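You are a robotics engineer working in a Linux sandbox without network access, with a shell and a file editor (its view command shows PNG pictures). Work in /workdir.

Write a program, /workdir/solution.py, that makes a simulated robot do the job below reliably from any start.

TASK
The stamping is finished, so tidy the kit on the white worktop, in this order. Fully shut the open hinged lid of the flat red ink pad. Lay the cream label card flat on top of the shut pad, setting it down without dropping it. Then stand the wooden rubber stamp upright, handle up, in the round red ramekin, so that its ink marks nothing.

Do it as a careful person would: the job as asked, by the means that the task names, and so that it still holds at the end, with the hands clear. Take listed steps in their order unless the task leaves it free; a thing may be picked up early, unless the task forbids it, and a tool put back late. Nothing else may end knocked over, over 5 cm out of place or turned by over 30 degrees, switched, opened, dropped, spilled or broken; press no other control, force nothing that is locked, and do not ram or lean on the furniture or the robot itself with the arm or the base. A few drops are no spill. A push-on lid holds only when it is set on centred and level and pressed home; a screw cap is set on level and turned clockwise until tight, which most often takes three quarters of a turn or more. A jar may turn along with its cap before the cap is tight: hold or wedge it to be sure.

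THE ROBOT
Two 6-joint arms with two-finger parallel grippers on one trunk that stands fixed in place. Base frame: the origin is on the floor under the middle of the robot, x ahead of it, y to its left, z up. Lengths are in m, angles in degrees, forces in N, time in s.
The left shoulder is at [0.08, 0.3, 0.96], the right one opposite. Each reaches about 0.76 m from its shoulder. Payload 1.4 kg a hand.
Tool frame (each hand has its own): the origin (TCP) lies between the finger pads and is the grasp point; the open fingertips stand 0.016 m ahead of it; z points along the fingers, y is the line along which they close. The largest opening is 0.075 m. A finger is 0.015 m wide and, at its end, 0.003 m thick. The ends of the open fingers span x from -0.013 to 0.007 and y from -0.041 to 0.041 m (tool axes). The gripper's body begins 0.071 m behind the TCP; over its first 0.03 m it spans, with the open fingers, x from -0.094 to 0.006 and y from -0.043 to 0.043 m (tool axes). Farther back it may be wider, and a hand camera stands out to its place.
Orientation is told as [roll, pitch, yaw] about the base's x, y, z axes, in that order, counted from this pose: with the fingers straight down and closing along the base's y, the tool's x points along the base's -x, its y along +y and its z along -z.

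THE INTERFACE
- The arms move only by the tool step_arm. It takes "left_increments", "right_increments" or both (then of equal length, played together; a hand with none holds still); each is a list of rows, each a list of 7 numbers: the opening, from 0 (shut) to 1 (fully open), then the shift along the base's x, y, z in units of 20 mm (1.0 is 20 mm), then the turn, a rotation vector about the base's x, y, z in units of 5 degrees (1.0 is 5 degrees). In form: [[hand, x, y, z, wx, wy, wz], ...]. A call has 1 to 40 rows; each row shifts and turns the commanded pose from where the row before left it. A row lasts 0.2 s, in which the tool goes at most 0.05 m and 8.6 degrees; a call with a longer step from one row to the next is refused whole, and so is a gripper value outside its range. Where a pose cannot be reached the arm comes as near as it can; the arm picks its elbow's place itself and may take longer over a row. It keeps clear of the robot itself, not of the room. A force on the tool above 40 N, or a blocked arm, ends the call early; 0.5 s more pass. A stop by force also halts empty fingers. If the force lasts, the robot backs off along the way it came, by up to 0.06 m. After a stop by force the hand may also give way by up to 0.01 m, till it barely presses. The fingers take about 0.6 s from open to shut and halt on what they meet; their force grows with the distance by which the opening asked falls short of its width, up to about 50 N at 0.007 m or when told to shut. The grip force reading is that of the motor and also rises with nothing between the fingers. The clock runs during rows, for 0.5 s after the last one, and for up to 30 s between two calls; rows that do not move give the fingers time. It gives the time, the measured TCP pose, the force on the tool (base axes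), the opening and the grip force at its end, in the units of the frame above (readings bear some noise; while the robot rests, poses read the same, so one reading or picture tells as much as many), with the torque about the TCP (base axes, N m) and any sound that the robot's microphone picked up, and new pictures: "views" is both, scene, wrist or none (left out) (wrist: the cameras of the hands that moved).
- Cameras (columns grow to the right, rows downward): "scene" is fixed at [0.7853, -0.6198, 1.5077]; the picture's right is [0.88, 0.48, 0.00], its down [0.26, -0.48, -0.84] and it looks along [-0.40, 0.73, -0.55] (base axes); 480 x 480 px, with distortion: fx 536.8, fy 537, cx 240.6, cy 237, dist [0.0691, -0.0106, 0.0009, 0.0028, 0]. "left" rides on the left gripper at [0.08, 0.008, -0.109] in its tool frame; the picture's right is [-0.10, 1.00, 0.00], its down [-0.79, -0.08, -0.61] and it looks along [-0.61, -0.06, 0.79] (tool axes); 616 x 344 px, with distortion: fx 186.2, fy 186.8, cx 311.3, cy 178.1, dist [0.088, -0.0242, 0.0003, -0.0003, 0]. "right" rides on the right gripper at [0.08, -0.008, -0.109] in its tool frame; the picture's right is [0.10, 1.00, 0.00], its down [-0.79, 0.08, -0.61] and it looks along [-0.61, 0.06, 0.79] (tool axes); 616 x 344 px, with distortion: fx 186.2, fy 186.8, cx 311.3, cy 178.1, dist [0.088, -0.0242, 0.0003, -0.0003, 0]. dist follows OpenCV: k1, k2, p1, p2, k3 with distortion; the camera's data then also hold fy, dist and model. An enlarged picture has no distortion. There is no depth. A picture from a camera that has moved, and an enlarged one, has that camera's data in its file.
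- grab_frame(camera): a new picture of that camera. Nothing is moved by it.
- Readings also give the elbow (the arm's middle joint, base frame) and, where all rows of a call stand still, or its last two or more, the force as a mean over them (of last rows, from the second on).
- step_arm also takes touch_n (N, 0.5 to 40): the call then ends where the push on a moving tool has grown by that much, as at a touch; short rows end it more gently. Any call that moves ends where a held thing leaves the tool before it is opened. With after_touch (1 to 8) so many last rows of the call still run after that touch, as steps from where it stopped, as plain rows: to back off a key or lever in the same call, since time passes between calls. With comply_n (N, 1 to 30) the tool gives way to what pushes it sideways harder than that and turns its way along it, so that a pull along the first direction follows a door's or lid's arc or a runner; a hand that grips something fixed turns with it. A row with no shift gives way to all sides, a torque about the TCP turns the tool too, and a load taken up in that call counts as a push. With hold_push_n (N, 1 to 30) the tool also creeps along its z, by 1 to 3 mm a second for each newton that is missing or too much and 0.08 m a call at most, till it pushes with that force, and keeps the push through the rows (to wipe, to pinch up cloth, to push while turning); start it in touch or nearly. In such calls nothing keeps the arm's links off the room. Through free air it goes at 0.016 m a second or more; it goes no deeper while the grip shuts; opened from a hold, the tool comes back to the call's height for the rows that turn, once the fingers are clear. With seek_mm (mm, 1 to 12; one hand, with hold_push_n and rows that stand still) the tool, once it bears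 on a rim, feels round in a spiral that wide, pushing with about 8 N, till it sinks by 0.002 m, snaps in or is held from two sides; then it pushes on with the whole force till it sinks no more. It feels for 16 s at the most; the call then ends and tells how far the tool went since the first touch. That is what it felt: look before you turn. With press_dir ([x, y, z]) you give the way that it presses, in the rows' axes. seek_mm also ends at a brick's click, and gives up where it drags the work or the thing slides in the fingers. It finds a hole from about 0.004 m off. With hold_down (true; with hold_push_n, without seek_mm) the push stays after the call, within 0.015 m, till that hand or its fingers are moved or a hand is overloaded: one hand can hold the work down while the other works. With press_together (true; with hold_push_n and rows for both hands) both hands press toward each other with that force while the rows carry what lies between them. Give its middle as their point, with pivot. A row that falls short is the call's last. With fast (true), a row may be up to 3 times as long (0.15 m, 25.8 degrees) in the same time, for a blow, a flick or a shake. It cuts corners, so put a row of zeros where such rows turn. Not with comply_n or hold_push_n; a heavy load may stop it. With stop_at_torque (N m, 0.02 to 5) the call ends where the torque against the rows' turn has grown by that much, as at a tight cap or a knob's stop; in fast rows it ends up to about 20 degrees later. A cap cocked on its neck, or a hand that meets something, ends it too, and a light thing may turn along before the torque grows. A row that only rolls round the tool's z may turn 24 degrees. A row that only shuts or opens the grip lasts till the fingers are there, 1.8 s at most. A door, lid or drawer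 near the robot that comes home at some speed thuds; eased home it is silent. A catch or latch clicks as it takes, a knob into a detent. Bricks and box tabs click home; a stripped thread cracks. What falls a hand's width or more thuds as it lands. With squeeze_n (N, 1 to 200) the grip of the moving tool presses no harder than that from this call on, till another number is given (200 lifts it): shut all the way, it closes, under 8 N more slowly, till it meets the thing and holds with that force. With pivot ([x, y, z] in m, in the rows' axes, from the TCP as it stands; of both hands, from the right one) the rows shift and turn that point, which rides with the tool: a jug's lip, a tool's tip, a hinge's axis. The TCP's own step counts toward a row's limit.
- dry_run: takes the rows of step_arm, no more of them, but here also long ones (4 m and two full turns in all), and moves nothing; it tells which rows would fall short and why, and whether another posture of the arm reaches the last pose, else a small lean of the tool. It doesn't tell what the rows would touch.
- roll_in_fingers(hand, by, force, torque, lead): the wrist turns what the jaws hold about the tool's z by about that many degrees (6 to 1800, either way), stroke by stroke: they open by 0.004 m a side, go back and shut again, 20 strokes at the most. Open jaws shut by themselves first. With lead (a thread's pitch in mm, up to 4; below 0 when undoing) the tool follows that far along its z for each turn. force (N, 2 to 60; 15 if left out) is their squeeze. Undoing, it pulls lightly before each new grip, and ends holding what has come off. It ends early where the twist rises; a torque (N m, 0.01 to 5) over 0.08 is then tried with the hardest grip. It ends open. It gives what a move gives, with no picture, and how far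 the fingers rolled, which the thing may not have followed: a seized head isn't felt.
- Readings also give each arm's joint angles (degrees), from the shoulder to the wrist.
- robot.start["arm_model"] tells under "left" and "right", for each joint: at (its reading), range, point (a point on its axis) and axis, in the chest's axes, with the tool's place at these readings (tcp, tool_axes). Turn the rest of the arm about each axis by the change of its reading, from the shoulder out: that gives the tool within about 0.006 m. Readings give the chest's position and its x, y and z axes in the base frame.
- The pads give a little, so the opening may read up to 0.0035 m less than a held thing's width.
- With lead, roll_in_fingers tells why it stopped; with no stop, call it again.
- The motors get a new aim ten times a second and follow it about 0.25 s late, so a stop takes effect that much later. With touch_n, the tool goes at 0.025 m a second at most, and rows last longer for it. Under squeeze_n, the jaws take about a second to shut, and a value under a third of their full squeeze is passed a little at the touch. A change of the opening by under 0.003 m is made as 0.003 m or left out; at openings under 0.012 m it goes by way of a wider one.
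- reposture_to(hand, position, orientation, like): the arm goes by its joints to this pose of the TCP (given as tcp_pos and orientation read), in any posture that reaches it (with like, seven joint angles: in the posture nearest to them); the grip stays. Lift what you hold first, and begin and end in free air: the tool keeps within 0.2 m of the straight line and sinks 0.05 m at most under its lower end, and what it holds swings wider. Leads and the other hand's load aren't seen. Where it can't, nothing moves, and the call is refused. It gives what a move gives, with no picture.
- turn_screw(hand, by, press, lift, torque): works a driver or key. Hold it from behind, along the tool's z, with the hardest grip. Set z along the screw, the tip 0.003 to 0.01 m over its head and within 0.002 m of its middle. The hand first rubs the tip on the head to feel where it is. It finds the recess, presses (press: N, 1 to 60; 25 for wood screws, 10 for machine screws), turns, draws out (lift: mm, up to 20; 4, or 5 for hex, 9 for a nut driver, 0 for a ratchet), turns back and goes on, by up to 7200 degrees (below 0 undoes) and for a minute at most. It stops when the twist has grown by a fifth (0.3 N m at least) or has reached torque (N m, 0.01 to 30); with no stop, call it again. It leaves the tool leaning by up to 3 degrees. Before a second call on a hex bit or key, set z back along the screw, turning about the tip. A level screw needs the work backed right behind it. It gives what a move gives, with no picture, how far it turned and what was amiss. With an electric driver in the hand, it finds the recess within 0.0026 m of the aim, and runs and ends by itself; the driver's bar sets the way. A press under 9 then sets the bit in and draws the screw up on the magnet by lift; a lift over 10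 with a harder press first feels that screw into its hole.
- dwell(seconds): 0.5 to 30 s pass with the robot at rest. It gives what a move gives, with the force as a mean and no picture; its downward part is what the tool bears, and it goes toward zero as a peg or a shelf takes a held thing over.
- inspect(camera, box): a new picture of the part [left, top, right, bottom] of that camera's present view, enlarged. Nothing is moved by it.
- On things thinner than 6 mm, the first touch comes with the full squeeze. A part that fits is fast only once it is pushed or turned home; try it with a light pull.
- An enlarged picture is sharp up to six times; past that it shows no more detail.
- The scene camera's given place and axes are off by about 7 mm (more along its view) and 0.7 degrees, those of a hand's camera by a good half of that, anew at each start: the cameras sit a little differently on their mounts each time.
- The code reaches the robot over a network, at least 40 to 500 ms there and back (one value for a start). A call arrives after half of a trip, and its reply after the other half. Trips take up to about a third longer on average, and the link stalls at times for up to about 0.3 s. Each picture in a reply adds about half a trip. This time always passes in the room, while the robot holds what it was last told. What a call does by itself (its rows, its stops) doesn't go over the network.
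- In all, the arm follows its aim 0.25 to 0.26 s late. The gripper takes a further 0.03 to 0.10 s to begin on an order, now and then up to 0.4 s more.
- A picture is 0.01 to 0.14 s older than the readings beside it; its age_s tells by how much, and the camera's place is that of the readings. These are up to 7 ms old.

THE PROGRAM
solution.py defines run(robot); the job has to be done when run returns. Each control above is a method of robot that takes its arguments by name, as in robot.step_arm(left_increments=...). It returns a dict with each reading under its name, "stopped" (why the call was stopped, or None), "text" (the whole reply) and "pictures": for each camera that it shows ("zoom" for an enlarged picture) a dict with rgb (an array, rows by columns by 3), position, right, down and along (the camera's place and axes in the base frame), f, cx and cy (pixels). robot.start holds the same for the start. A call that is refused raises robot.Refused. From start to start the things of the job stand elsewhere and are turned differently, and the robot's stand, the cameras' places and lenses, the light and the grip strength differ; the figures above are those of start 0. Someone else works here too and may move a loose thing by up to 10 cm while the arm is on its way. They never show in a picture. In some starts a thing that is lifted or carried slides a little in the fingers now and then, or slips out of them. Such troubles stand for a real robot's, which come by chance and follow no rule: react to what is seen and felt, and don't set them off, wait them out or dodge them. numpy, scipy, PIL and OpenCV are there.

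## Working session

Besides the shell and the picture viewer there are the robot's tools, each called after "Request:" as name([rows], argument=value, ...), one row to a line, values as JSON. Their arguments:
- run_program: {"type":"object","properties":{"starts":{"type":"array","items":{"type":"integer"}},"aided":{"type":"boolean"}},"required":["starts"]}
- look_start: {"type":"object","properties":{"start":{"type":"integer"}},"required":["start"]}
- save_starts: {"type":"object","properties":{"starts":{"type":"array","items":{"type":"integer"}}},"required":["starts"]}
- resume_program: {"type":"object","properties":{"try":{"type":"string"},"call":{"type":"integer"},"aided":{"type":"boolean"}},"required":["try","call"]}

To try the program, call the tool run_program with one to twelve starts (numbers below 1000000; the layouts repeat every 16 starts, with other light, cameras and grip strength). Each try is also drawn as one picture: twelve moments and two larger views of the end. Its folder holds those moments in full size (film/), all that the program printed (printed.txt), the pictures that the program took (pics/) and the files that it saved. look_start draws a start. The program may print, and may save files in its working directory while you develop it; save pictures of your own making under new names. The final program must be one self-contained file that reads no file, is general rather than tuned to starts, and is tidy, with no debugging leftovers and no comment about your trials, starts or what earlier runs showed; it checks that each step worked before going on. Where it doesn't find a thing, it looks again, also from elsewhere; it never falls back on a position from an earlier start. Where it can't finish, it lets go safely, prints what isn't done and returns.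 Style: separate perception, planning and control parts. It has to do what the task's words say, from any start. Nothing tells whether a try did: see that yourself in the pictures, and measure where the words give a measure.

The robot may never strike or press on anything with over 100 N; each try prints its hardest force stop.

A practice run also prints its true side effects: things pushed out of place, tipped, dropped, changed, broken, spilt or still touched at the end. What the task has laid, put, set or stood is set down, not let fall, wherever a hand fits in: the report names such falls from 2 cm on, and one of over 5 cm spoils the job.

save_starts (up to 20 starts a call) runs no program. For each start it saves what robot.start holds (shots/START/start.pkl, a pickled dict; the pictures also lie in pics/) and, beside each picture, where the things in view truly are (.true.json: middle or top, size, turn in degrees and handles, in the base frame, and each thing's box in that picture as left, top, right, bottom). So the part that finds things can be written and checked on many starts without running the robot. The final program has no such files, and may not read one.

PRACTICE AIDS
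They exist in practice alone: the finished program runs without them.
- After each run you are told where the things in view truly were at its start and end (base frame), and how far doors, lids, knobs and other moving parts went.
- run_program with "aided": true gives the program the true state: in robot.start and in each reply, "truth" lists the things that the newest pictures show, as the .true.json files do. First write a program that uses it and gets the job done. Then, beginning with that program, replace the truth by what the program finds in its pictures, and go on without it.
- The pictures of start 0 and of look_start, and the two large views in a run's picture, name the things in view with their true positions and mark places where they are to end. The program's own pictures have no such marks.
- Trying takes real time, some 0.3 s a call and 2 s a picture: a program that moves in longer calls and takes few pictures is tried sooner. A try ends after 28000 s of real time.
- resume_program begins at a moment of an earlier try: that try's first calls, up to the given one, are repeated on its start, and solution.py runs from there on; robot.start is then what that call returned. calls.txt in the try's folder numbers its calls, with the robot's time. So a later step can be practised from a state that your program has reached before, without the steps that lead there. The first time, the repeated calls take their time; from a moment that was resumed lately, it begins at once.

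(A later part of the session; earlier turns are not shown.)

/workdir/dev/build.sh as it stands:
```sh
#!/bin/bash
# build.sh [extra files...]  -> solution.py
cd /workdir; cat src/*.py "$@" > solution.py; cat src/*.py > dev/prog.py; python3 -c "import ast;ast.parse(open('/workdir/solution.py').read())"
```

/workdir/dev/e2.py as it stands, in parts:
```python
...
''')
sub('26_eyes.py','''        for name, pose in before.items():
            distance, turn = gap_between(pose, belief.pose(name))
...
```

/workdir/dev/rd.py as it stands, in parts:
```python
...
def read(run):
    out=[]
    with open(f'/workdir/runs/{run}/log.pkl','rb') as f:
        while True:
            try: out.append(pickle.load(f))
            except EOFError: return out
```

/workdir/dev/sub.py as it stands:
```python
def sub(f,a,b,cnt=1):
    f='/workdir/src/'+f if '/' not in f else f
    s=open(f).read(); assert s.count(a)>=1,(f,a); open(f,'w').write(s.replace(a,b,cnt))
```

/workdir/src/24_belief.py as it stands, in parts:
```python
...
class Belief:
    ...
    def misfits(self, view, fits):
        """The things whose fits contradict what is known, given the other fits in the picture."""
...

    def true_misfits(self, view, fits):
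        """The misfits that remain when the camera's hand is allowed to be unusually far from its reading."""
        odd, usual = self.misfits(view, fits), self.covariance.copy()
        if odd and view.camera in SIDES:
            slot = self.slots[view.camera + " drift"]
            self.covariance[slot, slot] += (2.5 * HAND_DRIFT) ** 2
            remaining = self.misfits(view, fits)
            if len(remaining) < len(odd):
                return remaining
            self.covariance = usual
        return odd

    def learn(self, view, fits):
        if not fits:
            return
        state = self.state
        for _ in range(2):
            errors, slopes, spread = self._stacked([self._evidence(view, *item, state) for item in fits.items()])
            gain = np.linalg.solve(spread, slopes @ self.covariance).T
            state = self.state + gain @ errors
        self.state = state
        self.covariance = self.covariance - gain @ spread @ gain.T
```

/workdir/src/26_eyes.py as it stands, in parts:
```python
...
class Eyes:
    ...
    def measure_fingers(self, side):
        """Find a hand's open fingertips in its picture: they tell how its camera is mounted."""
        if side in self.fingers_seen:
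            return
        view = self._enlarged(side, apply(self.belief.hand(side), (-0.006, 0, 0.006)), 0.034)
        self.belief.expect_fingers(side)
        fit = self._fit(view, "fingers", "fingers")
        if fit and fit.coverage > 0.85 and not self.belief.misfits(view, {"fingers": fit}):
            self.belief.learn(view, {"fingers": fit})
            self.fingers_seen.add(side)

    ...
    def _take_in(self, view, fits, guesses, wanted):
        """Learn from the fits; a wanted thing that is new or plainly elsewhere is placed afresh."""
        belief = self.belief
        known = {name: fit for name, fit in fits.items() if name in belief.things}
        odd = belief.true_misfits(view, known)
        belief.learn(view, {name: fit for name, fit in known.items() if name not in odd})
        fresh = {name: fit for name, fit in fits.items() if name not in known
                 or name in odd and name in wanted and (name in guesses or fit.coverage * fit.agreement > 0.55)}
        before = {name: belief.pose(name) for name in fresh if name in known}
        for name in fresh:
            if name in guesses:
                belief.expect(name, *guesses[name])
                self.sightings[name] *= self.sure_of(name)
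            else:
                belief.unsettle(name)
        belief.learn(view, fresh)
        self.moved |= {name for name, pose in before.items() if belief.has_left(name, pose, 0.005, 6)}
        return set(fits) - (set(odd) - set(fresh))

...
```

```bash
cd /workdir; sed -n 330,348p src/30_planning.py; cat dev/sub.py; cat dev/lg.sh
```

```text
    inside, slope = card_inside_edge(belief)[0], np.radians(90 - PINCH_LEAN)
    near = (CARD_HALF / np.maximum(abs(forward @ card[:3, :2]), 1e-6)).min()
    far = (BULK["card"] @ card[:3, :3].T @ forward).max()
    skew = forward @ edge[:3, 0]
    depth = min(0.02, near - 0.012, near - (inside + 0.0045 + 0.006 * np.sqrt(1 - skew**2)) / skew)
    tip_height = (far + near - depth) * np.sin(slope)
    tip = card[:3, 3] + forward * (depth - near + tip_height * np.tan(slope)) + UP * tip_height
    lifted = rotation(np.cross(UP, forward) * (90 - PINCH_LEAN)) @ card[:3, :3]
    pose = tip_at(tip, axes)
    return pose, inverse(pose) @ frame(lifted, tip + axes[:, 2] * (near - depth)), depth


def card_drawn_in(belief, pinch):
    """The pinching tool's pose, moved over the worktop as far as the things there allow."""
    space = Space(belief, "left", ("edge", "other hand"))
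    free = space.distance(apply(belief.pose("card"), BULK["card"])).min()
    return shifted(pinch, level(pinch[:3, :3]) * np.clip(free - 0.01, 0, 0.03))


def sub(f,a,b,cnt=1):
    f='/workdir/src/'+f if '/' not in f else f
    s=open(f).read(); assert s.count(a)>=1,(f,a); open(f,'w').write(s.replace(a,b,cnt))
#!/bin/bash
# lg.sh run [drop-pattern things] : compact log
sed -E "s/ (${2:-ra|st})\([^)]*\)//g; s/ +/ /g; s/, /,/g" /workdir/runs/$1/log.txt | awk '{ if ($4=="settle" && $1==last) next; last=$1; print }'
```

```bash
cd /workdir/dev; python3 - <<'E'
from sub import sub
import re
s=open('/workdir/src/24_belief.py').read()
a=s.index('    def true_misfits'); b=s.index('    def learn(')
open('/workdir/src/24_belief.py','w').write(s[:a]+s[b:])
sub('26_eyes.py','belief.true_misfits(','belief.misfits(')
E
./build.sh dev/hook.py; export OMP_NUM_THREADS=1 OPENBLAS_NUM_THREADS=1; (timeout 500 python3 mock.py 0 3 2>&1 | tail -12) & (timeout 500 python3 mock.py 5 8 2>&1 | tail -12); wait
```

```text
Done: the pad is shut, the card lies on it and the stamp stands in the ramekin.
tip14 press26 drag35 drag46 pinch56 put67 grasp79 put90 review111 calls 120 sim 116s real 22s
   card [-9. -3. 18.] stamp [-0. -0.  8.] lid 0
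Done: the pad is shut, the card lies on it and the stamp stands in the ramekin.
tip12 press24 drag33 pinch44 put53 grasp65 put75 review96 calls 105 sim 97s real 18s
   card [ 5.  8. 18.] stamp [-0.  0.  8.] lid 0
Done: the pad is shut, the card lies on it and the stamp stands in the ramekin.
tip14 press26 drag35 pinch45 put56 grasp68 put79 review100 calls 107 sim 108s real 20s
   card [-3. -4. 18.] stamp [-0.  0.  8.] lid 0
Done: the pad is shut, the card lies on it and the stamp stands in the ramekin.
tip22 press35 drag44 drag58 pinch71 put80 grasp92 put102 review121 calls 128 sim 134s real 23s
   card [-1. -7. 18.] stamp [-0.  0.  8.] lid 0
```

Request:
run_program(starts=[208,209,210,211,212,213,214,215,216,217,218,219], aided=true)

```text
start 208: the program ran to its end; ended at 255 s after 139 calls; force stops 0; side effects: none; picture: runs/019_start208/film.png
truly, at the start (base frame, m): ink pad lid middle [0.642, 0.049, 0.955], turned to 92.2 degrees (shut 0.0, open 180.0); label card middle [0.424, 0.064, 0.911], turned 127.0 degrees; ink pad middle [0.659, 0.089, 0.917], turned 157.0 degrees; rubber stamp middle [0.426, 0.255, 0.949], turned -152.0 degrees; ramekin middle [0.627, 0.289, 0.933], turned -110.0 degrees; sponge middle [0.54, -0.395, 0.926]; dish cloth middle [0.536, -0.181, 0.911], its own corners [[0.381, -0.022, 0.911], [0.378, -0.325, 0.911], [0.682, -0.333, 0.911], [0.684, -0.031, 0.911]], 100% lying open; top drawer middle [0.624, 0.117, 0.786], slid to 0.0 (shut 0.0, open 0.475); second drawer middle [0.624, 0.117, 0.641], slid to 0.0 (shut 0.0, open 0.475)
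truly, at the end (base frame, m): ink pad lid middle [0.659, 0.088, 0.925], turned to 0.0 degrees (shut 0.0, open 180.0); label card middle [0.655, 0.084, 0.928], turned 146.0 degrees; ink pad middle [0.658, 0.087, 0.917], turned 157.0 degrees; rubber stamp middle [0.628, 0.289, 0.957], turned -145.0 degrees; ramekin middle [0.627, 0.289, 0.933], turned -110.0 degrees; dish cloth middle [0.536, -0.181, 0.911], its own corners [[0.381, -0.022, 0.911], [0.378, -0.325, 0.911], [0.682, -0.333, 0.911], [0.684, -0.031, 0.911]], 100% lying open; sponge middle [0.54, -0.395, 0.926]
truly, parts that move: ink pad lid turns from 0 (shut) to 180 (open) degrees: 92.2 at the start, -0 to 92.2 on the way, 0 at the end; top drawer slides from 0 (shut) to 475 (open) mm: 0 at the start, 0 to 0 on the way, 0 at the end; second drawer slides from 0 (shut) to 475 (open) mm: 0 at the start, 0 to 0 on the way, 0 at the end; kettle switch turns from 0 (shut) to 14 (open) degrees: 0 at the start, 0 to 0 on the way, 0 at the end; kettle lid turns from 0 (shut) to 82 (open) degrees: -0 at the start, -0 to -0 on the way, -0 at the end
Done: the pad is shut, the card lies on it and the stamp stands in the ramekin.
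press13 tip29 press41 drag55 pinch67 put79 grasp96 put109 review132 calls 139 sim 254s real 450s

start 209: the program ran to its end; ended at 201 s after 142 calls; force stops 0; side effects: none; picture: runs/019_start209/film.png
truly, at the start (base frame, m): ink pad lid middle [0.558, 0.06, 0.955], turned to 92.2 degrees (shut 0.0, open 180.0); label card middle [0.497, 0.108, 0.911], turned -42.0 degrees; ink pad middle [0.601, 0.06, 0.917], turned 90.0 degrees; rubber stamp middle [0.615, 0.262, 0.949], turned -77.0 degrees; ramekin middle [0.512, 0.344, 0.933], turned -7.0 degrees; dish cloth middle [0.536, -0.231, 0.911], its own corners [[0.381, -0.072, 0.911], [0.378, -0.375, 0.911], [0.682, -0.383, 0.911], [0.684, -0.081, 0.911]], 100% lying open; sponge middle [0.54, -0.445, 0.926]; top drawer middle [0.624, 0.067, 0.786], slid to 0.0 (shut 0.0, open 0.475)
truly, at the end (base frame, m): ink pad lid middle [0.596, 0.06, 0.925], turned to 0.0 degrees (shut 0.0, open 180.0); label card middle [0.579, 0.056, 0.928], turned -96.0 degrees; ink pad middle [0.595, 0.06, 0.917], turned 90.0 degrees; rubber stamp middle [0.515, 0.343, 0.957], turned -67.0 degrees; ramekin middle [0.512, 0.344, 0.933], turned -7.0 degrees; dish cloth middle [0.536, -0.231, 0.911], its own corners [[0.381, -0.072, 0.911], [0.378, -0.375, 0.911], [0.682, -0.383, 0.911], [0.684, -0.081, 0.911]], 100% lying open; sponge middle [0.54, -0.445, 0.926]
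truly, parts that move: ink pad lid turns from 0 (shut) to 180 (open) degrees: 92.2 at the start, -0 to 92.2 on the way, 0 at the end; top drawer slides from 0 (shut) to 475 (open) mm: 0 at the start, 0 to 0 on the way, 0 at the end; kettle switch turns from 0 (shut) to 14 (open) degrees: 0 at the start, 0 to 0 on the way, 0 at the end; second drawer slides from 0 (shut) to 475 (open) mm: 0 at the start, 0 to 0 on the way, 0 at the end
Done: the pad is shut, the card lies on it and the stamp stands in the ramekin.
tip22 press35 drag46 drag59 pinch71 put80 grasp95 put110 review135 calls 142 sim 201s real 373s

start 210: the program ran to its end; ended at 217 s after 137 calls; force stops 0; side effects: none; picture: runs/019_start210/film.png
truly, at the start (base frame, m): ink pad lid middle [0.378, 0.134, 0.955], turned to 92.2 degrees (shut 0.0, open 180.0); label card middle [0.457, 0.034, 0.911], turned 84.0 degrees; ink pad middle [0.418, 0.147, 0.917], turned 108.0 degrees; rubber stamp middle [0.444, 0.368, 0.949], turned -107.0 degrees; ramekin middle [0.566, 0.29, 0.933], turned -158.0 degrees; sponge middle [0.49, -0.445, 0.926]; dish cloth middle [0.486, -0.231, 0.911], its own corners [[0.331, -0.072, 0.911], [0.328, -0.375, 0.911], [0.632, -0.383, 0.911], [0.634, -0.081, 0.911]], 100% lying open; kraft soap box middle [0.71, 0.33, 0.926], turned -90.0 degrees; top drawer middle [0.574, 0.067, 0.786], slid to 0.0 (shut 0.0, open 0.475); kraft soap box middle [0.71, 0.18, 0.926], turned -90.0 degrees
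truly, at the end (base frame, m): ink pad lid middle [0.417, 0.15, 0.925], turned to 0.0 degrees (shut 0.0, open 180.0); label card middle [0.411, 0.149, 0.928], turned 110.0 degrees; ink pad middle [0.416, 0.15, 0.917], turned 108.0 degrees; rubber stamp middle [0.567, 0.289, 0.957], turned -117.0 degrees; ramekin middle [0.566, 0.29, 0.933], turned -158.0 degrees; dish cloth middle [0.486, -0.231, 0.911], its own corners [[0.331, -0.072, 0.911], [0.328, -0.375, 0.911], [0.632, -0.383, 0.911], [0.634, -0.081, 0.911]], 100% lying open; sponge middle [0.49, -0.445, 0.926]
truly, parts that move: ink pad lid turns from 0 (shut) to 180 (open) degrees: 92.2 at the start, 0 to 92.2 on the way, 0 at the end; top drawer slides from 0 (shut) to 475 (open) mm: 0 at the start, 0 to 0 on the way, 0 at the end; kettle switch turns from 0 (shut) to 14 (open) degrees: 0 at the start, 0 to 0 on the way, 0 at the end; second drawer slides from 0 (shut) to 475 (open) mm: 0 at the start, 0 to 0 on the way, 0 at the end
Done: the pad is shut, the card lies on it and the stamp stands in the ramekin.
tip21 press33 drag42 drag62 pinch75 put84 grasp98 put110 review130 calls 137 sim 217s real 398s

start 211: the program ran to its end; ended at 215 s after 171 calls; force stops 0; side effects: none; picture: runs/019_start211/film.png
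truly, at the start (base frame, m): ink pad lid middle [0.45, 0.102, 0.955], turned to 92.2 degrees (shut 0.0, open 180.0); label card middle [0.541, -0.043, 0.911], turned 98.0 degrees; ink pad middle [0.49, 0.116, 0.917], turned 108.0 degrees; rubber stamp middle [0.47, 0.358, 0.949], turned 34.0 degrees; ramekin middle [0.621, 0.325, 0.933], turned 153.0 degrees; dish cloth middle [0.536, -0.281, 0.911], its own corners [[0.381, -0.122, 0.911], [0.378, -0.425, 0.911], [0.682, -0.433, 0.911], [0.684, -0.131, 0.911]], 100% lying open; sponge middle [0.54, -0.495, 0.926]; top drawer middle [0.624, 0.017, 0.786], slid to 0.0 (shut 0.0, open 0.475)
truly, at the end (base frame, m): ink pad lid middle [0.491, 0.12, 0.925], turned to 0.0 degrees (shut 0.0, open 180.0); label card middle [0.476, 0.111, 0.928], turned 108.0 degrees; ink pad middle [0.49, 0.119, 0.917], turned 119.0 degrees; rubber stamp middle [0.621, 0.325, 0.957], turned 29.0 degrees; ramekin middle [0.621, 0.325, 0.933], turned 153.0 degrees; dish cloth middle [0.536, -0.281, 0.911], its own corners [[0.381, -0.122, 0.911], [0.378, -0.425, 0.911], [0.682, -0.433, 0.911], [0.684, -0.131, 0.911]], 100% lying open
truly, parts that move: ink pad lid turns from 0 (shut) to 180 (open) degrees: 92.2 at the start, -0 to 92.2 on the way, 0 at the end; top drawer slides from 0 (shut) to 475 (open) mm: 0 at the start, 0 to 0 on the way, 0 at the end; second drawer slides from 0 (shut) to 475 (open) mm: 0 at the start, 0 to 0 on the way, 0 at the end; kettle switch turns from 0 (shut) to 14 (open) degrees: 0 at the start, 0 to 0 on the way, 0 at the end; kettle lid turns from 0 (shut) to 82 (open) degrees: -0 at the start, -0 to -0 on the way, -0 at the end; third drawer slides from 0 (shut) to 475 (open) mm: 0 at the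 start, 0 to 0 on the way, 0 at the end
Done: the pad is shut, the card lies on it and the stamp stands in the ramekin.
tip13 press25 drag39 drag56 drag72 pinch86 put95 grasp115 put132 review164 calls 171 sim 215s real 428s

start 212: the program ran to its end; ended at 196 s after 155 calls; force stops 0; side effects: none; picture: runs/019_start212/film.png
truly, at the start (base frame, m): ink pad lid middle [0.596, 0.023, 0.955], turned to 92.2 degrees (shut 0.0, open 180.0); label card middle [0.448, -0.02, 0.911], turned -3.0 degrees; ink pad middle [0.638, 0.017, 0.917], turned 83.0 degrees; rubber stamp middle [0.499, 0.401, 0.949], turned -17.0 degrees; ramekin middle [0.603, 0.348, 0.933], turned 179.0 degrees; dish cloth middle [0.536, -0.231, 0.911], its own corners [[0.381, -0.072, 0.911], [0.378, -0.375, 0.911], [0.682, -0.383, 0.911], [0.684, -0.081, 0.911]], 100% lying open; sponge middle [0.54, -0.445, 0.926]; top drawer middle [0.624, 0.067, 0.786], slid to 0.0 (shut 0.0, open 0.475)
truly, at the end (base frame, m): ink pad lid middle [0.637, 0.018, 0.925], turned to -0.0 degrees (shut 0.0, open 180.0); label card middle [0.635, 0.031, 0.928], turned 61.0 degrees; ink pad middle [0.636, 0.018, 0.917], turned 83.0 degrees; rubber stamp middle [0.603, 0.347, 0.957], turned -23.0 degrees; ramekin middle [0.603, 0.348, 0.933], turned 179.0 degrees; dish cloth middle [0.536, -0.231, 0.911], its own corners [[0.381, -0.072, 0.911], [0.378, -0.375, 0.911], [0.682, -0.383, 0.911], [0.684, -0.081, 0.911]], 100% lying open; sponge middle [0.54, -0.445, 0.926]
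truly, parts that move: ink pad lid turns from 0 (shut) to 180 (open) degrees: 92.2 at the start, -0 to 92.2 on the way, -0 at the end; top drawer slides from 0 (shut) to 475 (open) mm: 0 at the start, 0 to 0 on the way, 0 at the end; kettle switch turns from 0 (shut) to 14 (open) degrees: 0 at the start, 0 to 0 on the way, 0 at the end; second drawer slides from 0 (shut) to 475 (open) mm: 0 at the start, 0 to 0 on the way, 0 at the end; kettle lid turns from 0 (shut) to 82 (open) degrees: -0 at the start, -0 to -0 on the way, -0 at the end
Done: the pad is shut, the card lies on it and the stamp stands in the ramekin.
tip20 press33 drag48 drag70 pinch82 put94 grasp109 put120 review148 calls 155 sim 196s real 338s

start 213: the program ran to its end; ended at 224 s after 145 calls; force stops 0; side effects: none; picture: runs/019_start213/film.png
truly, at the start (base frame, m): ink pad lid middle [0.552, 0.142, 0.955], turned to 92.2 degrees (shut 0.0, open 180.0); label card middle [0.553, 0.048, 0.911], turned 146.0 degrees; ink pad middle [0.526, 0.176, 0.917], turned -142.0 degrees; rubber stamp middle [0.63, 0.303, 0.949], turned 116.0 degrees; ramekin middle [0.48, 0.432, 0.933], turned -123.0 degrees; sponge middle [0.54, -0.395, 0.926]; dish cloth middle [0.536, -0.181, 0.911], its own corners [[0.381, -0.022, 0.911], [0.378, -0.325, 0.911], [0.682, -0.333, 0.911], [0.684, -0.031, 0.911]], 100% lying open; top drawer middle [0.624, 0.117, 0.786], slid to 0.0 (shut 0.0, open 0.475); second drawer middle [0.624, 0.117, 0.641], slid to 0.0 (shut 0.0, open 0.475)
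truly, at the end (base frame, m): ink pad lid middle [0.542, 0.157, 0.925], turned to 0.0 degrees (shut 0.0, open 180.0); label card middle [0.561, 0.151, 0.928], turned -150.0 degrees; ink pad middle [0.543, 0.157, 0.917], turned -142.0 degrees; rubber stamp middle [0.483, 0.433, 0.957], turned 133.0 degrees; ramekin middle [0.48, 0.432, 0.933], turned -123.0 degrees; dish cloth middle [0.536, -0.181, 0.911], its own corners [[0.381, -0.022, 0.911], [0.378, -0.325, 0.911], [0.682, -0.333, 0.911], [0.684, -0.031, 0.911]], 100% lying open; sponge middle [0.54, -0.395, 0.926]
truly, parts that move: ink pad lid turns from 0 (shut) to 180 (open) degrees: 92.2 at the start, -0 to 92.2 on the way, 0 at the end; top drawer slides from 0 (shut) to 475 (open) mm: 0 at the start, 0 to 0 on the way, 0 at the end; second drawer slides from 0 (shut) to 475 (open) mm: 0 at the start, 0 to 0 on the way, 0 at the end; kettle switch turns from 0 (shut) to 14 (open) degrees: 0 at the start, 0 to 0 on the way, 0 at the end
Done: the pad is shut, the card lies on it and the stamp stands in the ramekin.
tip23 press35 drag48 drag61 pinch73 put86 grasp104 put118 review138 calls 145 sim 224s real 414s

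start 214: the program ran to its end; ended at 75 s after 48 calls; force stops 0; side effects: none; picture: runs/019_start214/film.png
truly, at the start (base frame, m): ink pad lid middle [0.653, 0.092, 0.955], turned to 92.2 degrees (shut 0.0, open 180.0); label card middle [0.544, -0.044, 0.911], turned 97.0 degrees; ink pad middle [0.613, 0.106, 0.917], turned -109.0 degrees; rubber stamp middle [0.495, 0.283, 0.949], turned -109.0 degrees; ramekin middle [0.632, 0.28, 0.933], turned -79.0 degrees; dish cloth middle [0.536, -0.281, 0.911], its own corners [[0.381, -0.122, 0.911], [0.378, -0.425, 0.911], [0.682, -0.433, 0.911], [0.684, -0.131, 0.911]], 100% lying open; sponge middle [0.54, -0.495, 0.926]; top drawer middle [0.624, 0.017, 0.786], slid to 0.0 (shut 0.0, open 0.475)
truly, at the end (base frame, m): ink pad lid middle [0.653, 0.092, 0.955], turned to 92.2 degrees (shut 0.0, open 180.0); label card middle [0.544, -0.044, 0.911], turned 97.0 degrees; ink pad middle [0.613, 0.106, 0.917], turned -109.0 degrees; rubber stamp middle [0.495, 0.283, 0.949], turned -109.0 degrees; ramekin middle [0.632, 0.28, 0.933], turned -79.0 degrees; dish cloth middle [0.536, -0.281, 0.911], its own corners [[0.381, -0.122, 0.911], [0.378, -0.425, 0.911], [0.682, -0.433, 0.911], [0.684, -0.131, 0.911]], 100% lying open
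truly, parts that move: ink pad lid turns from 0 (shut) to 180 (open) degrees: 92.2 at the start, 92.2 to 92.2 on the way, 92.2 at the end; top drawer slides from 0 (shut) to 475 (open) mm: 0 at the start, 0 to 0 on the way, 0 at the end; kettle switch turns from 0 (shut) to 14 (open) degrees: 0 at the start, 0 to 0 on the way, 0 at the end
Looking anew: no hand has the reach and the room to push the lid
Looking anew: no hand has the reach and the room to push the lid
Not done: shut the ink pad; lay the card on the pad; stand the stamp in the ramekin; see that it all holds (no hand has the reach and the room to push the lid).
tip20 tip33 tip45 calls 48 sim 75s real 121s

start 215: the program ran to its end; ended at 185 s after 143 calls; force stops 0; side effects: none; picture: runs/019_start215/film.png
truly, at the start (base frame, m): ink pad lid middle [0.587, 0.028, 0.955], turned to 92.2 degrees (shut 0.0, open 180.0); label card middle [0.43, 0.076, 0.911], turned -2.0 degrees; ink pad middle [0.544, 0.027, 0.917], turned -88.0 degrees; rubber stamp middle [0.476, 0.328, 0.949], turned 157.0 degrees; ramekin middle [0.614, 0.323, 0.933], turned 31.0 degrees; dish cloth middle [0.536, -0.231, 0.911], its own corners [[0.381, -0.072, 0.911], [0.378, -0.375, 0.911], [0.682, -0.383, 0.911], [0.684, -0.081, 0.911]], 100% lying open; sponge middle [0.54, -0.445, 0.926]; top drawer middle [0.624, 0.067, 0.786], slid to 0.0 (shut 0.0, open 0.475)
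truly, at the end (base frame, m): ink pad lid middle [0.539, 0.029, 0.925], turned to -0.0 degrees (shut 0.0, open 180.0); label card middle [0.549, 0.023, 0.928], turned -72.0 degrees; ink pad middle [0.54, 0.029, 0.917], turned -89.0 degrees; rubber stamp middle [0.614, 0.322, 0.957], turned 155.0 degrees; ramekin middle [0.614, 0.323, 0.933], turned 31.0 degrees; dish cloth middle [0.536, -0.231, 0.911], its own corners [[0.381, -0.072, 0.911], [0.378, -0.375, 0.911], [0.682, -0.383, 0.911], [0.684, -0.081, 0.911]], 100% lying open; sponge middle [0.54, -0.445, 0.926]
truly, parts that move: ink pad lid turns from 0 (shut) to 180 (open) degrees: 92.2 at the start, -0 to 92.2 on the way, -0 at the end; top drawer slides from 0 (shut) to 475 (open) mm: 0 at the start, 0 to 0 on the way, 0 at the end; kettle switch turns from 0 (shut) to 14 (open) degrees: 0 at the start, 0 to 0 on the way, 0 at the end; second drawer slides from 0 (shut) to 475 (open) mm: 0 at the start, 0 to 0 on the way, 0 at the end; kettle lid turns from 0 (shut) to 82 (open) degrees: -0 at the start, -0 to -0 on the way, -0 at the end
Done: the pad is shut, the card lies on it and the stamp stands in the ramekin.
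tip24 press38 drag49 drag60 pinch71 put80 grasp92 put105 review136 calls 143 sim 185s real 355s

start 216: the program ran to its end; ended at 172 s after 130 calls; force stops 0; side effects: none; picture: runs/019_start216/film.png
truly, at the start (base frame, m): ink pad lid middle [0.602, 0.378, 0.955], turned to 92.2 degrees (shut 0.0, open 180.0); label card middle [0.461, 0.109, 0.911], turned 106.0 degrees; ink pad middle [0.592, 0.337, 0.917], turned -13.0 degrees; rubber stamp middle [0.368, 0.494, 0.949], turned 121.0 degrees; ramekin middle [0.479, 0.487, 0.933], turned 173.0 degrees; sponge middle [0.49, -0.345, 0.926]; top drawer middle [0.574, 0.167, 0.786], slid to 0.0 (shut 0.0, open 0.475); kraft soap box middle [0.71, 0.28, 0.926], turned -90.0 degrees; dish cloth middle [0.486, -0.131, 0.911], its own corners [[0.331, 0.028, 0.911], [0.328, -0.275, 0.911], [0.632, -0.283, 0.911], [0.634, 0.019, 0.911]], 100% lying open; kraft soap box middle [0.71, 0.43, 0.926], turned -90.0 degrees
truly, at the end (base frame, m): ink pad lid middle [0.592, 0.345, 0.925], turned to 0.0 degrees (shut 0.0, open 180.0); label card middle [0.596, 0.362, 0.928], turned 164.0 degrees; ink pad middle [0.592, 0.346, 0.917], turned -12.0 degrees; rubber stamp middle [0.479, 0.485, 0.957], turned 113.0 degrees; ramekin middle [0.479, 0.487, 0.933], turned 173.0 degrees; dish cloth middle [0.486, -0.131, 0.911], its own corners [[0.331, 0.028, 0.911], [0.328, -0.275, 0.911], [0.632, -0.283, 0.911], [0.634, 0.019, 0.911]], 100% lying open; sponge middle [0.49, -0.345, 0.926]
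truly, parts that move: ink pad lid turns from 0 (shut) to 180 (open) degrees: 92.2 at the start, -0 to 92.2 on the way, 0 at the end; top drawer slides from 0 (shut) to 475 (open) mm: 0 at the start, 0 to 0 on the way, 0 at the end; kettle switch turns from 0 (shut) to 14 (open) degrees: 0 at the start, 0 to 0 on the way, 0 at the end; second drawer slides from 0 (shut) to 475 (open) mm: 0 at the start, 0 to 0 on the way, 0 at the end
Done: the pad is shut, the card lies on it and the stamp stands in the ramekin.
tip11 press23 drag35 drag47 pinch60 put72 grasp87 put99 review123 calls 130 sim 172s real 344s

start 217: the program ran to its end; ended at 191 s after 138 calls; force stops 0; side effects: none; picture: runs/019_start217/film.png
truly, at the start (base frame, m): ink pad lid middle [0.521, 0.083, 0.955], turned to 92.2 degrees (shut 0.0, open 180.0); label card middle [0.538, -0.025, 0.911], turned 38.0 degrees; ink pad middle [0.526, 0.125, 0.917], turned 174.0 degrees; rubber stamp middle [0.414, 0.187, 0.949], turned 179.0 degrees; ramekin middle [0.467, 0.304, 0.933], turned -135.0 degrees; dish cloth middle [0.536, -0.281, 0.911], its own corners [[0.381, -0.122, 0.911], [0.378, -0.425, 0.911], [0.682, -0.433, 0.911], [0.684, -0.131, 0.911]], 100% lying open; sponge middle [0.54, -0.495, 0.926]; top drawer middle [0.624, 0.017, 0.786], slid to 0.0 (shut 0.0, open 0.475)
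truly, at the end (base frame, m): ink pad lid middle [0.527, 0.125, 0.925], turned to -0.0 degrees (shut 0.0, open 180.0); label card middle [0.537, 0.115, 0.928], turned 3.0 degrees; ink pad middle [0.527, 0.124, 0.917], turned 174.0 degrees; rubber stamp middle [0.469, 0.304, 0.957], turned -163.0 degrees; ramekin middle [0.467, 0.304, 0.933], turned -135.0 degrees; dish cloth middle [0.536, -0.281, 0.911], its own corners [[0.381, -0.122, 0.911], [0.378, -0.425, 0.911], [0.682, -0.433, 0.911], [0.684, -0.131, 0.911]], 100% lying open
truly, parts that move: ink pad lid turns from 0 (shut) to 180 (open) degrees: 92.2 at the start, 0 to 92.2 on the way, -0 at the end; top drawer slides from 0 (shut) to 475 (open) mm: 0 at the start, 0 to 0 on the way, 0 at the end; kettle switch turns from 0 (shut) to 14 (open) degrees: 0 at the start, 0 to 0 on the way, 0 at the end; second drawer slides from 0 (shut) to 475 (open) mm: 0 at the start, 0 to 0 on the way, 0 at the end; kettle lid turns from 0 (shut) to 82 (open) degrees: -0 at the start, -0 to -0 on the way, -0 at the end
Done: the pad is shut, the card lies on it and the stamp stands in the ramekin.
tip23 press35 drag44 drag54 pinch72 put81 grasp96 put109 review131 calls 138 sim 190s real 370s

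start 218: the program ran to its end; ended at 224 s after 123 calls; force stops 0; side effects: none; picture: runs/019_start218/film.png
truly, at the start (base frame, m): ink pad lid middle [0.615, 0.185, 0.955], turned to 92.2 degrees (shut 0.0, open 180.0); label card middle [0.437, 0.064, 0.911], turned -145.0 degrees; ink pad middle [0.609, 0.143, 0.917], turned -8.0 degrees; rubber stamp middle [0.423, 0.186, 0.949], turned 69.0 degrees; ramekin middle [0.474, 0.387, 0.933], turned 100.0 degrees; dish cloth middle [0.536, -0.231, 0.911], its own corners [[0.381, -0.072, 0.911], [0.378, -0.375, 0.911], [0.682, -0.383, 0.911], [0.684, -0.081, 0.911]], 100% lying open; sponge middle [0.54, -0.445, 0.926]; top drawer middle [0.624, 0.067, 0.786], slid to 0.0 (shut 0.0, open 0.475)
truly, at the end (base frame, m): ink pad lid middle [0.604, 0.15, 0.925], turned to 0.0 degrees (shut 0.0, open 180.0); label card middle [0.606, 0.165, 0.928], turned 178.0 degrees; ink pad middle [0.604, 0.15, 0.917], turned -7.0 degrees; rubber stamp middle [0.474, 0.387, 0.957], turned 99.0 degrees; ramekin middle [0.474, 0.387, 0.933], turned 100.0 degrees; dish cloth middle [0.536, -0.231, 0.911], its own corners [[0.381, -0.072, 0.911], [0.378, -0.375, 0.911], [0.682, -0.383, 0.911], [0.684, -0.081, 0.911]], 100% lying open; sponge middle [0.54, -0.445, 0.926]
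truly, parts that move: ink pad lid turns from 0 (shut) to 180 (open) degrees: 92.2 at the start, -0 to 92.2 on the way, 0 at the end; top drawer slides from 0 (shut) to 475 (open) mm: 0 at the start, 0 to 0 on the way, 0 at the end; kettle switch turns from 0 (shut) to 14 (open) degrees: 0 at the start, 0 to 0 on the way, 0 at the end; second drawer slides from 0 (shut) to 475 (open) mm: 0 at the start, 0 to 0 on the way, 0 at the end
Done: the pad is shut, the card lies on it and the stamp stands in the ramekin.
tip23 press35 drag48 pinch60 put69 grasp82 put94 review116 calls 123 sim 224s real 401s

start 219: the program ran to its end; ended at 192 s after 148 calls; force stops 0; side effects: none; picture: runs/019_start219/film.png
truly, at the start (base frame, m): ink pad lid middle [0.467, 0.101, 0.955], turned to 92.2 degrees (shut 0.0, open 180.0); label card middle [0.551, -0.039, 0.911], turned 153.0 degrees; ink pad middle [0.426, 0.114, 0.917], turned -106.0 degrees; rubber stamp middle [0.423, 0.277, 0.949], turned 176.0 degrees; ramekin middle [0.631, 0.271, 0.933], turned -73.0 degrees; dish cloth middle [0.536, -0.281, 0.911], its own corners [[0.381, -0.122, 0.911], [0.378, -0.425, 0.911], [0.682, -0.433, 0.911], [0.684, -0.131, 0.911]], 100% lying open; sponge middle [0.54, -0.495, 0.926]; top drawer middle [0.624, 0.017, 0.786], slid to 0.0 (shut 0.0, open 0.475)
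truly, at the end (base frame, m): ink pad lid middle [0.426, 0.113, 0.925], turned to -0.0 degrees (shut 0.0, open 180.0); label card middle [0.439, 0.113, 0.928], turned -119.0 degrees; ink pad middle [0.427, 0.113, 0.917], turned -106.0 degrees; rubber stamp middle [0.633, 0.271, 0.957], turned 177.0 degrees; ramekin middle [0.631, 0.271, 0.933], turned -73.0 degrees; dish cloth middle [0.536, -0.281, 0.911], its own corners [[0.381, -0.122, 0.911], [0.378, -0.425, 0.911], [0.682, -0.433, 0.911], [0.684, -0.131, 0.911]], 100% lying open
truly, parts that move: ink pad lid turns from 0 (shut) to 180 (open) degrees: 92.2 at the start, 0 to 92.2 on the way, -0 at the end; top drawer slides from 0 (shut) to 475 (open) mm: 0 at the start, 0 to 0 on the way, 0 at the end; second drawer slides from 0 (shut) to 475 (open) mm: 0 at the start, 0 to 0 on the way, 0 at the end; kettle switch turns from 0 (shut) to 14 (open) degrees: 0 at the start, 0 to 0 on the way, 0 at the end; kettle lid turns from 0 (shut) to 82 (open) degrees: -0 at the start, -0 to -0 on the way, -0 at the end; third drawer slides from 0 (shut) to 475 (open) mm: 0 at the start, 0 to 0 on the way, 0 at the end
Done: the pad is shut, the card lies on it and the stamp stands in the ramekin.
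tip13 press25 drag36 drag56 pinch71 put88 grasp100 put114 review141 calls 148 sim 192s real 359s
```

```bash
cd /workdir/dev; ./lg.sh 019_start214 'ra|st' | cut -c1-200 | head -40; echo; ./lg.sh 019_start208 'ra|st' | cut -c1-200 | head -48
```

```text
 1 2s l glide tip[277,300,92] err[-1.0,0.4,1.8] w75.0 T pa(613,106,0,y-109,t0) ca(544,-44,1,y97,t0) lid92.2
 2 4s r glide tip[280,-303,89] err[-2.6,-0.6,-1.5] w75.0 T pa(613,106,0,y-109,t0) ca(544,-44,1,y97,t0) lid92.2
 3 6s l travel tip[320,306,262] err[-0.8,-2.0,3.4] w75.0 T pa(613,106,0,y-109,t0) ca(544,-44,1,y97,t0) lid92.2
 5 9s r travel tip[310,-194,267] err[-0.4,0.3,8.0] w75.0 T pa(613,106,0,y-109,t0) ca(544,-44,1,y97,t0) lid92.2
 v007 sc saw prs-- want prsce moved E pa(610,111,-0,y-110,t0) lid92.1
 v008 le saw p-sc- want prsce moved E pa(614,109,-0,y-110,t0) ca(544,-38,0,y95,t0) lid91.3
 v009 ri saw prsc- want prsce moved E pa(613,107,0,y-110,t0) ca(545,-41,-0,y96,t0) lid92.2
 10 16s l travel tip[348,268,192] err[-0.9,-0.8,-4.2] w75.0 T pa(613,106,0,y-109,t0) ca(544,-44,1,y97,t0) lid92.2
 v011 le saw prsc- want prsce moved E pa(616,107,-0,y-110,t0) ca(548,-41,-0,y96,t0) lid92.1
 12 20s l travel tip[473,135,180] err[2.2,-0.2,0.2] w75.0 T pa(613,106,0,y-109,t0) ca(544,-44,1,y97,t0) lid92.2
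 v013 le saw p--ce want prsce moved E pa(618,107,-0,y-110,t0) ca(549,-41,0,y96,t0) lid91.7 e384
 14 27s l travel tip[479,262,179] err[-1.1,3.4,0.4] w75.0 T pa(613,106,0,y-109,t0) ca(544,-44,1,y97,t0) lid92.2
 v015 le saw prs-- want prsce moved E pa(619,107,-0,y-110,t0) ca(550,-42,0,y96,t0) lid91.7 e384
 16 32s l travel tip[323,310,260] err[0.2,1.6,2.1] w75.0 T pa(613,106,0,y-109,t0) ca(544,-44,1,y97,t0) lid92.2
 17 34s r travel tip[337,-33,183] err[0.3,-0.4,5.1] w75.0 T pa(613,106,0,y-109,t0) ca(544,-44,1,y97,t0) lid92.2
 v018 ri saw prsc- want prsce moved E pa(616,105,-0,y-110,t0) ca(546,-44,-0,y96,t0) lid92.1 e381
 19 37s r travel tip[438,30,163] err[0.0,0.8,-5.3] w75.0 T pa(613,106,0,y-109,t0) ca(544,-44,1,y97,t0) lid92.2
 v020 ri saw prs-e want prsce moved E pa(613,104,-0,y-110,t0) ca(543,-45,-0,y96,t0) lid91.9 e376
== tip_lid 20
 v021 sc saw prs-- want moved E pa(613,104,-0,y-110,t0) ca(543,-45,-0,y96,t0) lid92.1 e376
 v022 le saw prsc- want moved E pa(614,104,-0,y-110,t0) ca(543,-45,-0,y96,t0) lid91.8 e377
py",line 1756,in approach
 posture = plan()
 File "solution.py",line 1833,in <lambda>
 axes = self.approach(["pad"],lambda: plan_lid_sweep(belief),lambda axes: lid_sweep(belief,axes)[0],0)
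 ~~~~~~~~~~~~~~^^^^^^^^
 File "solution.py",line 1187,in plan_lid_sweep
 return best_of(((rate(posture) - cost,posture)
 for posture,cost in postures(belief,belief.place("pad"),(45,35,55,65),(0,-60,60))),
 "push the lid")
 File "solution.py",line 1155,in best_of
 raise Failed(f"no hand has the reach and the room to {what}")
<run_path>.Failed: no hand has the reach and the room to push the lid

 23 44s r travel tip[312,-193,258] err[1.7,0.4,-1.4] w75.0 T pa(613,106,0,y-109,t0) ca(544,-44,1,y97,t0) lid92.2
 24 44s l travel tip[322,311,258] err[0.7,2.1,-0.1] w75.0 T pa(613,106,0,y-109,t0) ca(544,-44,1,y97,t0) lid92.2
 25 45s r travel tip[310,-195,258] err[0.3,-0.6,-1.1] w75.0 T pa(613,106,0,y-109,t0) ca(544,-44,1,y97,t0) lid92.2
 v026 sc saw prs-- want prsce moved E pa(613,104,-0,y-110,t0) ca(543,-45,-0,y96,t0) lid92.0 e377
 v027 le saw prsc- want prsce moved E pa(614,103,-0,y-110,t0) ca(543,-45,-0,y96,t0) lid91.9 e377
 v028 ri saw prsc- want prsce moved E pa(613,102,-0,y-110,t0) ca(542,-46,-0,y96,t0) lid92.1 e376

 1 2s l glide tip[276,300,92] err[-1.6,-0.4,1.8] w75.1 T pa(659,89,0,y157,t0) ca(424,64,1,y127,t0) lid92.2
 2 4s r glide tip[278,-296,90] err[-0.3,1.2,-0.1] w75.1 T pa(659,89,0,y157,t0) ca(424,64,1,y127,t0) lid92.2
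 3 7s l travel tip[321,309,260] err[-0.7,0.2,0.9] w75.1 T pa(659,89,0,y157,t0) ca(424,64,1,y127,t0) lid92.2
 5 10s r travel tip[309,-194,264] err[-1.4,-0.5,4.3] w75.1 T pa(659,89,0,y157,t0) ca(424,64,1,y127,t0) lid92.2
 v007 sc saw prsce want prsce moved E pa(654,92,-0,y157,t0) ca(419,70,0,y126,t0) lid91.4 e373
 v008 le saw prs-- want prsce moved E pa(660,89,0,y157,t0) ca(426,66,0,y127,t0) lid92.2 e380
 v009 ri saw prsc- want prsce moved cp E pa(641,300,0,y-129,t0) ca(705,368,0,y-179,t0) lid17.5 e378
 10 19s l travel tip[349,268,195] err[0.6,-0.2,-1.8] w75.1 T pa(659,89,0,y157,t0) ca(424,64,1,y127,t0) lid92.2
 v011 le saw --sc- want prsce moved cp E pa(641,301,0,y-129,t0) ca(424,57,0,y127,t0) lid17.6 e379
 12 25s l travel tip[470,135,180] err[-0.9,-0.1,0.4] w75.1 T pa(659,89,0,y157,t0) ca(424,64,1,y127,t0) lid92.2
 v013 le saw --sce want prsce moved cp E pa(645,302,0,y-129,t0) ca(429,59,-0,y127,t0) lid17.8 e382
== press_lid 13
 v014 sc saw --sce want moved cp E pa(645,302,0,y-129,t0) ca(428,60,-0,y127,t0) lid17.8 e382
 v015 ri saw -rsc- want moved cp E pa(646,305,0,y-129,t0) ca(429,62,0,y127,t0) lid18.2 e383
 16 32s l grip tip[472,130,178] err[-0.1,-0.5,-0.7] w0.0 T pa(659,89,0,y157,t0) ca(424,64,1,y127,t0) lid92.2
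 17 37s l travel tip[640,315,91] err[1.2,0.7,1.8] w0.0 T pa(659,89,0,y157,t0) ca(424,64,1,y127,t0) lid92.2
 v018 le saw -r--- want p moved E pa(647,306,0,y-129,t0) ca(429,63,0,y127,t0) lid18.2 e383
 v019 sc saw -r--- want p moved E pa(646,305,0,y-129,t0) ca(429,63,0,y127,t0) lid18.2 e383
 v020 ri saw -rs-- want p moved E pa(646,305,0,y-129,t0) ca(429,63,0,y127,t0) lid18.1 e383
 22 48s l grip tip[348,267,196] err[-1.7,-1.7,-1.3] w75.1 T pa(659,89,0,y157,t0) ca(424,64,1,y127,t0) lid92.2
 22 48s l travel tip[348,267,196] err[-1.7,-1.7,-1.3] w75.1 T pa(659,89,0,y157,t0) ca(424,64,1,y127,t0) lid92.2
 v023 le saw --sc- want p moved E pa(646,306,0,y-129,t0) ca(429,63,0,y127,t0) lid18.2 e383
 v024 le saw -rs-- want p moved E pa(647,306,0,y-129,t0) ca(429,63,0,y127,t0) lid18.2 e382
 v025 sc saw ---c- want p moved E pa(647,306,0,y-129,t0) ca(429,63,-0,y127,t0) lid18.2 e382
 v026 ri saw -rs-- want p moved E pa(647,306,0,y-129,t0) ca(429,63,-0,y127,t0) lid18.2 e383
 27 61s l travel tip[470,136,179] err[0.0,1.2,-0.4] w75.1 T pa(659,89,0,y157,t0) ca(424,64,1,y127,t0) lid92.2
 v028 le saw p-sce want p moved p E pa(664,87,0,y157,t0) ca(430,63,-0,y127,t0) lid93.0 e384
 v029 le saw p--c- want p moved E pa(664,86,0,y157,t0) ca(430,62,-0,y127,t0) lid92.5 e384
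== tip_lid 29
 v030 sc saw prsce want moved E pa(664,86,0,y157,t0) ca(430,62,-0,y127,t0) lid92.1 e384
 v031 ri saw prsc- want moved E pa(664,87,0,y156,t0) ca(430,62,-0,y127,t0) lid96.0 e383
 32 68s l grip tip[471,136,178] err[0.5,1.3,-1.7] w0.0 T pa(659,89,0,y157,t0) ca(424,64,1,y127,t0) lid92.2
 33 72s l travel tip[606,30,126] err[-0.5,0.6,-0.2] w0.0 T pa(659,89,0,y157,t0) ca(424,64,1,y127,t0) lid92.2
 v034 le saw p---- want p moved E pa(665,88,-0,y157,t0) ca(430,62,-0,y127,t0) lid94.9 e384
 35 75s l glide tip[635,22,89] err[-1.8,0.9,-0.5] w0.0 T pa(659,89,0,y157,t0) ca(424,64,1,y127,t0) lid92.2
 v036 le saw p---- want p moved E pa(665,88,-0,y157,t0) ca(430,62,-0,y127,t0) lid94.6 e384
 37 78s l glide tip[635,22,70] err[-1.5,0.9,3.0] w0.0 T pa(659,89,0,y157,t0) ca(424,64,1,y127,t0) lid92.2
 v038 le saw p---- want p moved E pa(665,88,-0,y157,t0) ca(430,62,-0,y127,t0) lid94.2 e383
 39 83s l brush tip[671,97,48] err[1.6,-0.7,-0.3] w0.0 T pa(659,88,0,y157,t0) ca(424,64,1,y127,t0) lid3.6
 40 84s l glide tip[671,97,77] err[1.5,-1.3,-6.4] w0.0 T pa(659,88,0,y157,t0) ca(424,64,1,y127,t0) lid3.6
 v041 le saw p---- want p moved E pa(664,86,-0,y157,t0) ca(430,62,-0,y127,t0) lid3.6 e383
== press_lid 41
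 v042 sc saw prsce want moved E pa(664,86,-0,y157,t0) ca(430,62,-0,y127,t0) lid3.8 e384
 v043 ri saw prsc- want moved E pa(664,86,-0,y157,t0) ca(430,62,0,y127,t0) lid3.8 e384
 44 90s l travel tip[678,107,85] err[1.5,0.7,8.6] w0.0 T pa(659,88,0,y157,t0) ca(424,64,1,y127,t0) lid3.6
 v045 le saw pr--- want p moved E pa(665,86,-0,y157,t0) ca(430,62,0,y127,t0) lid3.9 e384
 46 93s l glide tip[679,107,38] err[2.7,0.8,6.6] w0.0 T pa(659,88,0,y157,t0) ca(424,64,1,y127,t0) lid3.6
 49 97s l settle tip[676,106,30] err[-0.3,-0.8,-1.4] w0.0 T pa(659,88,0,y157,t0) ca(424,64,1,y127,t0) lid3.6
```

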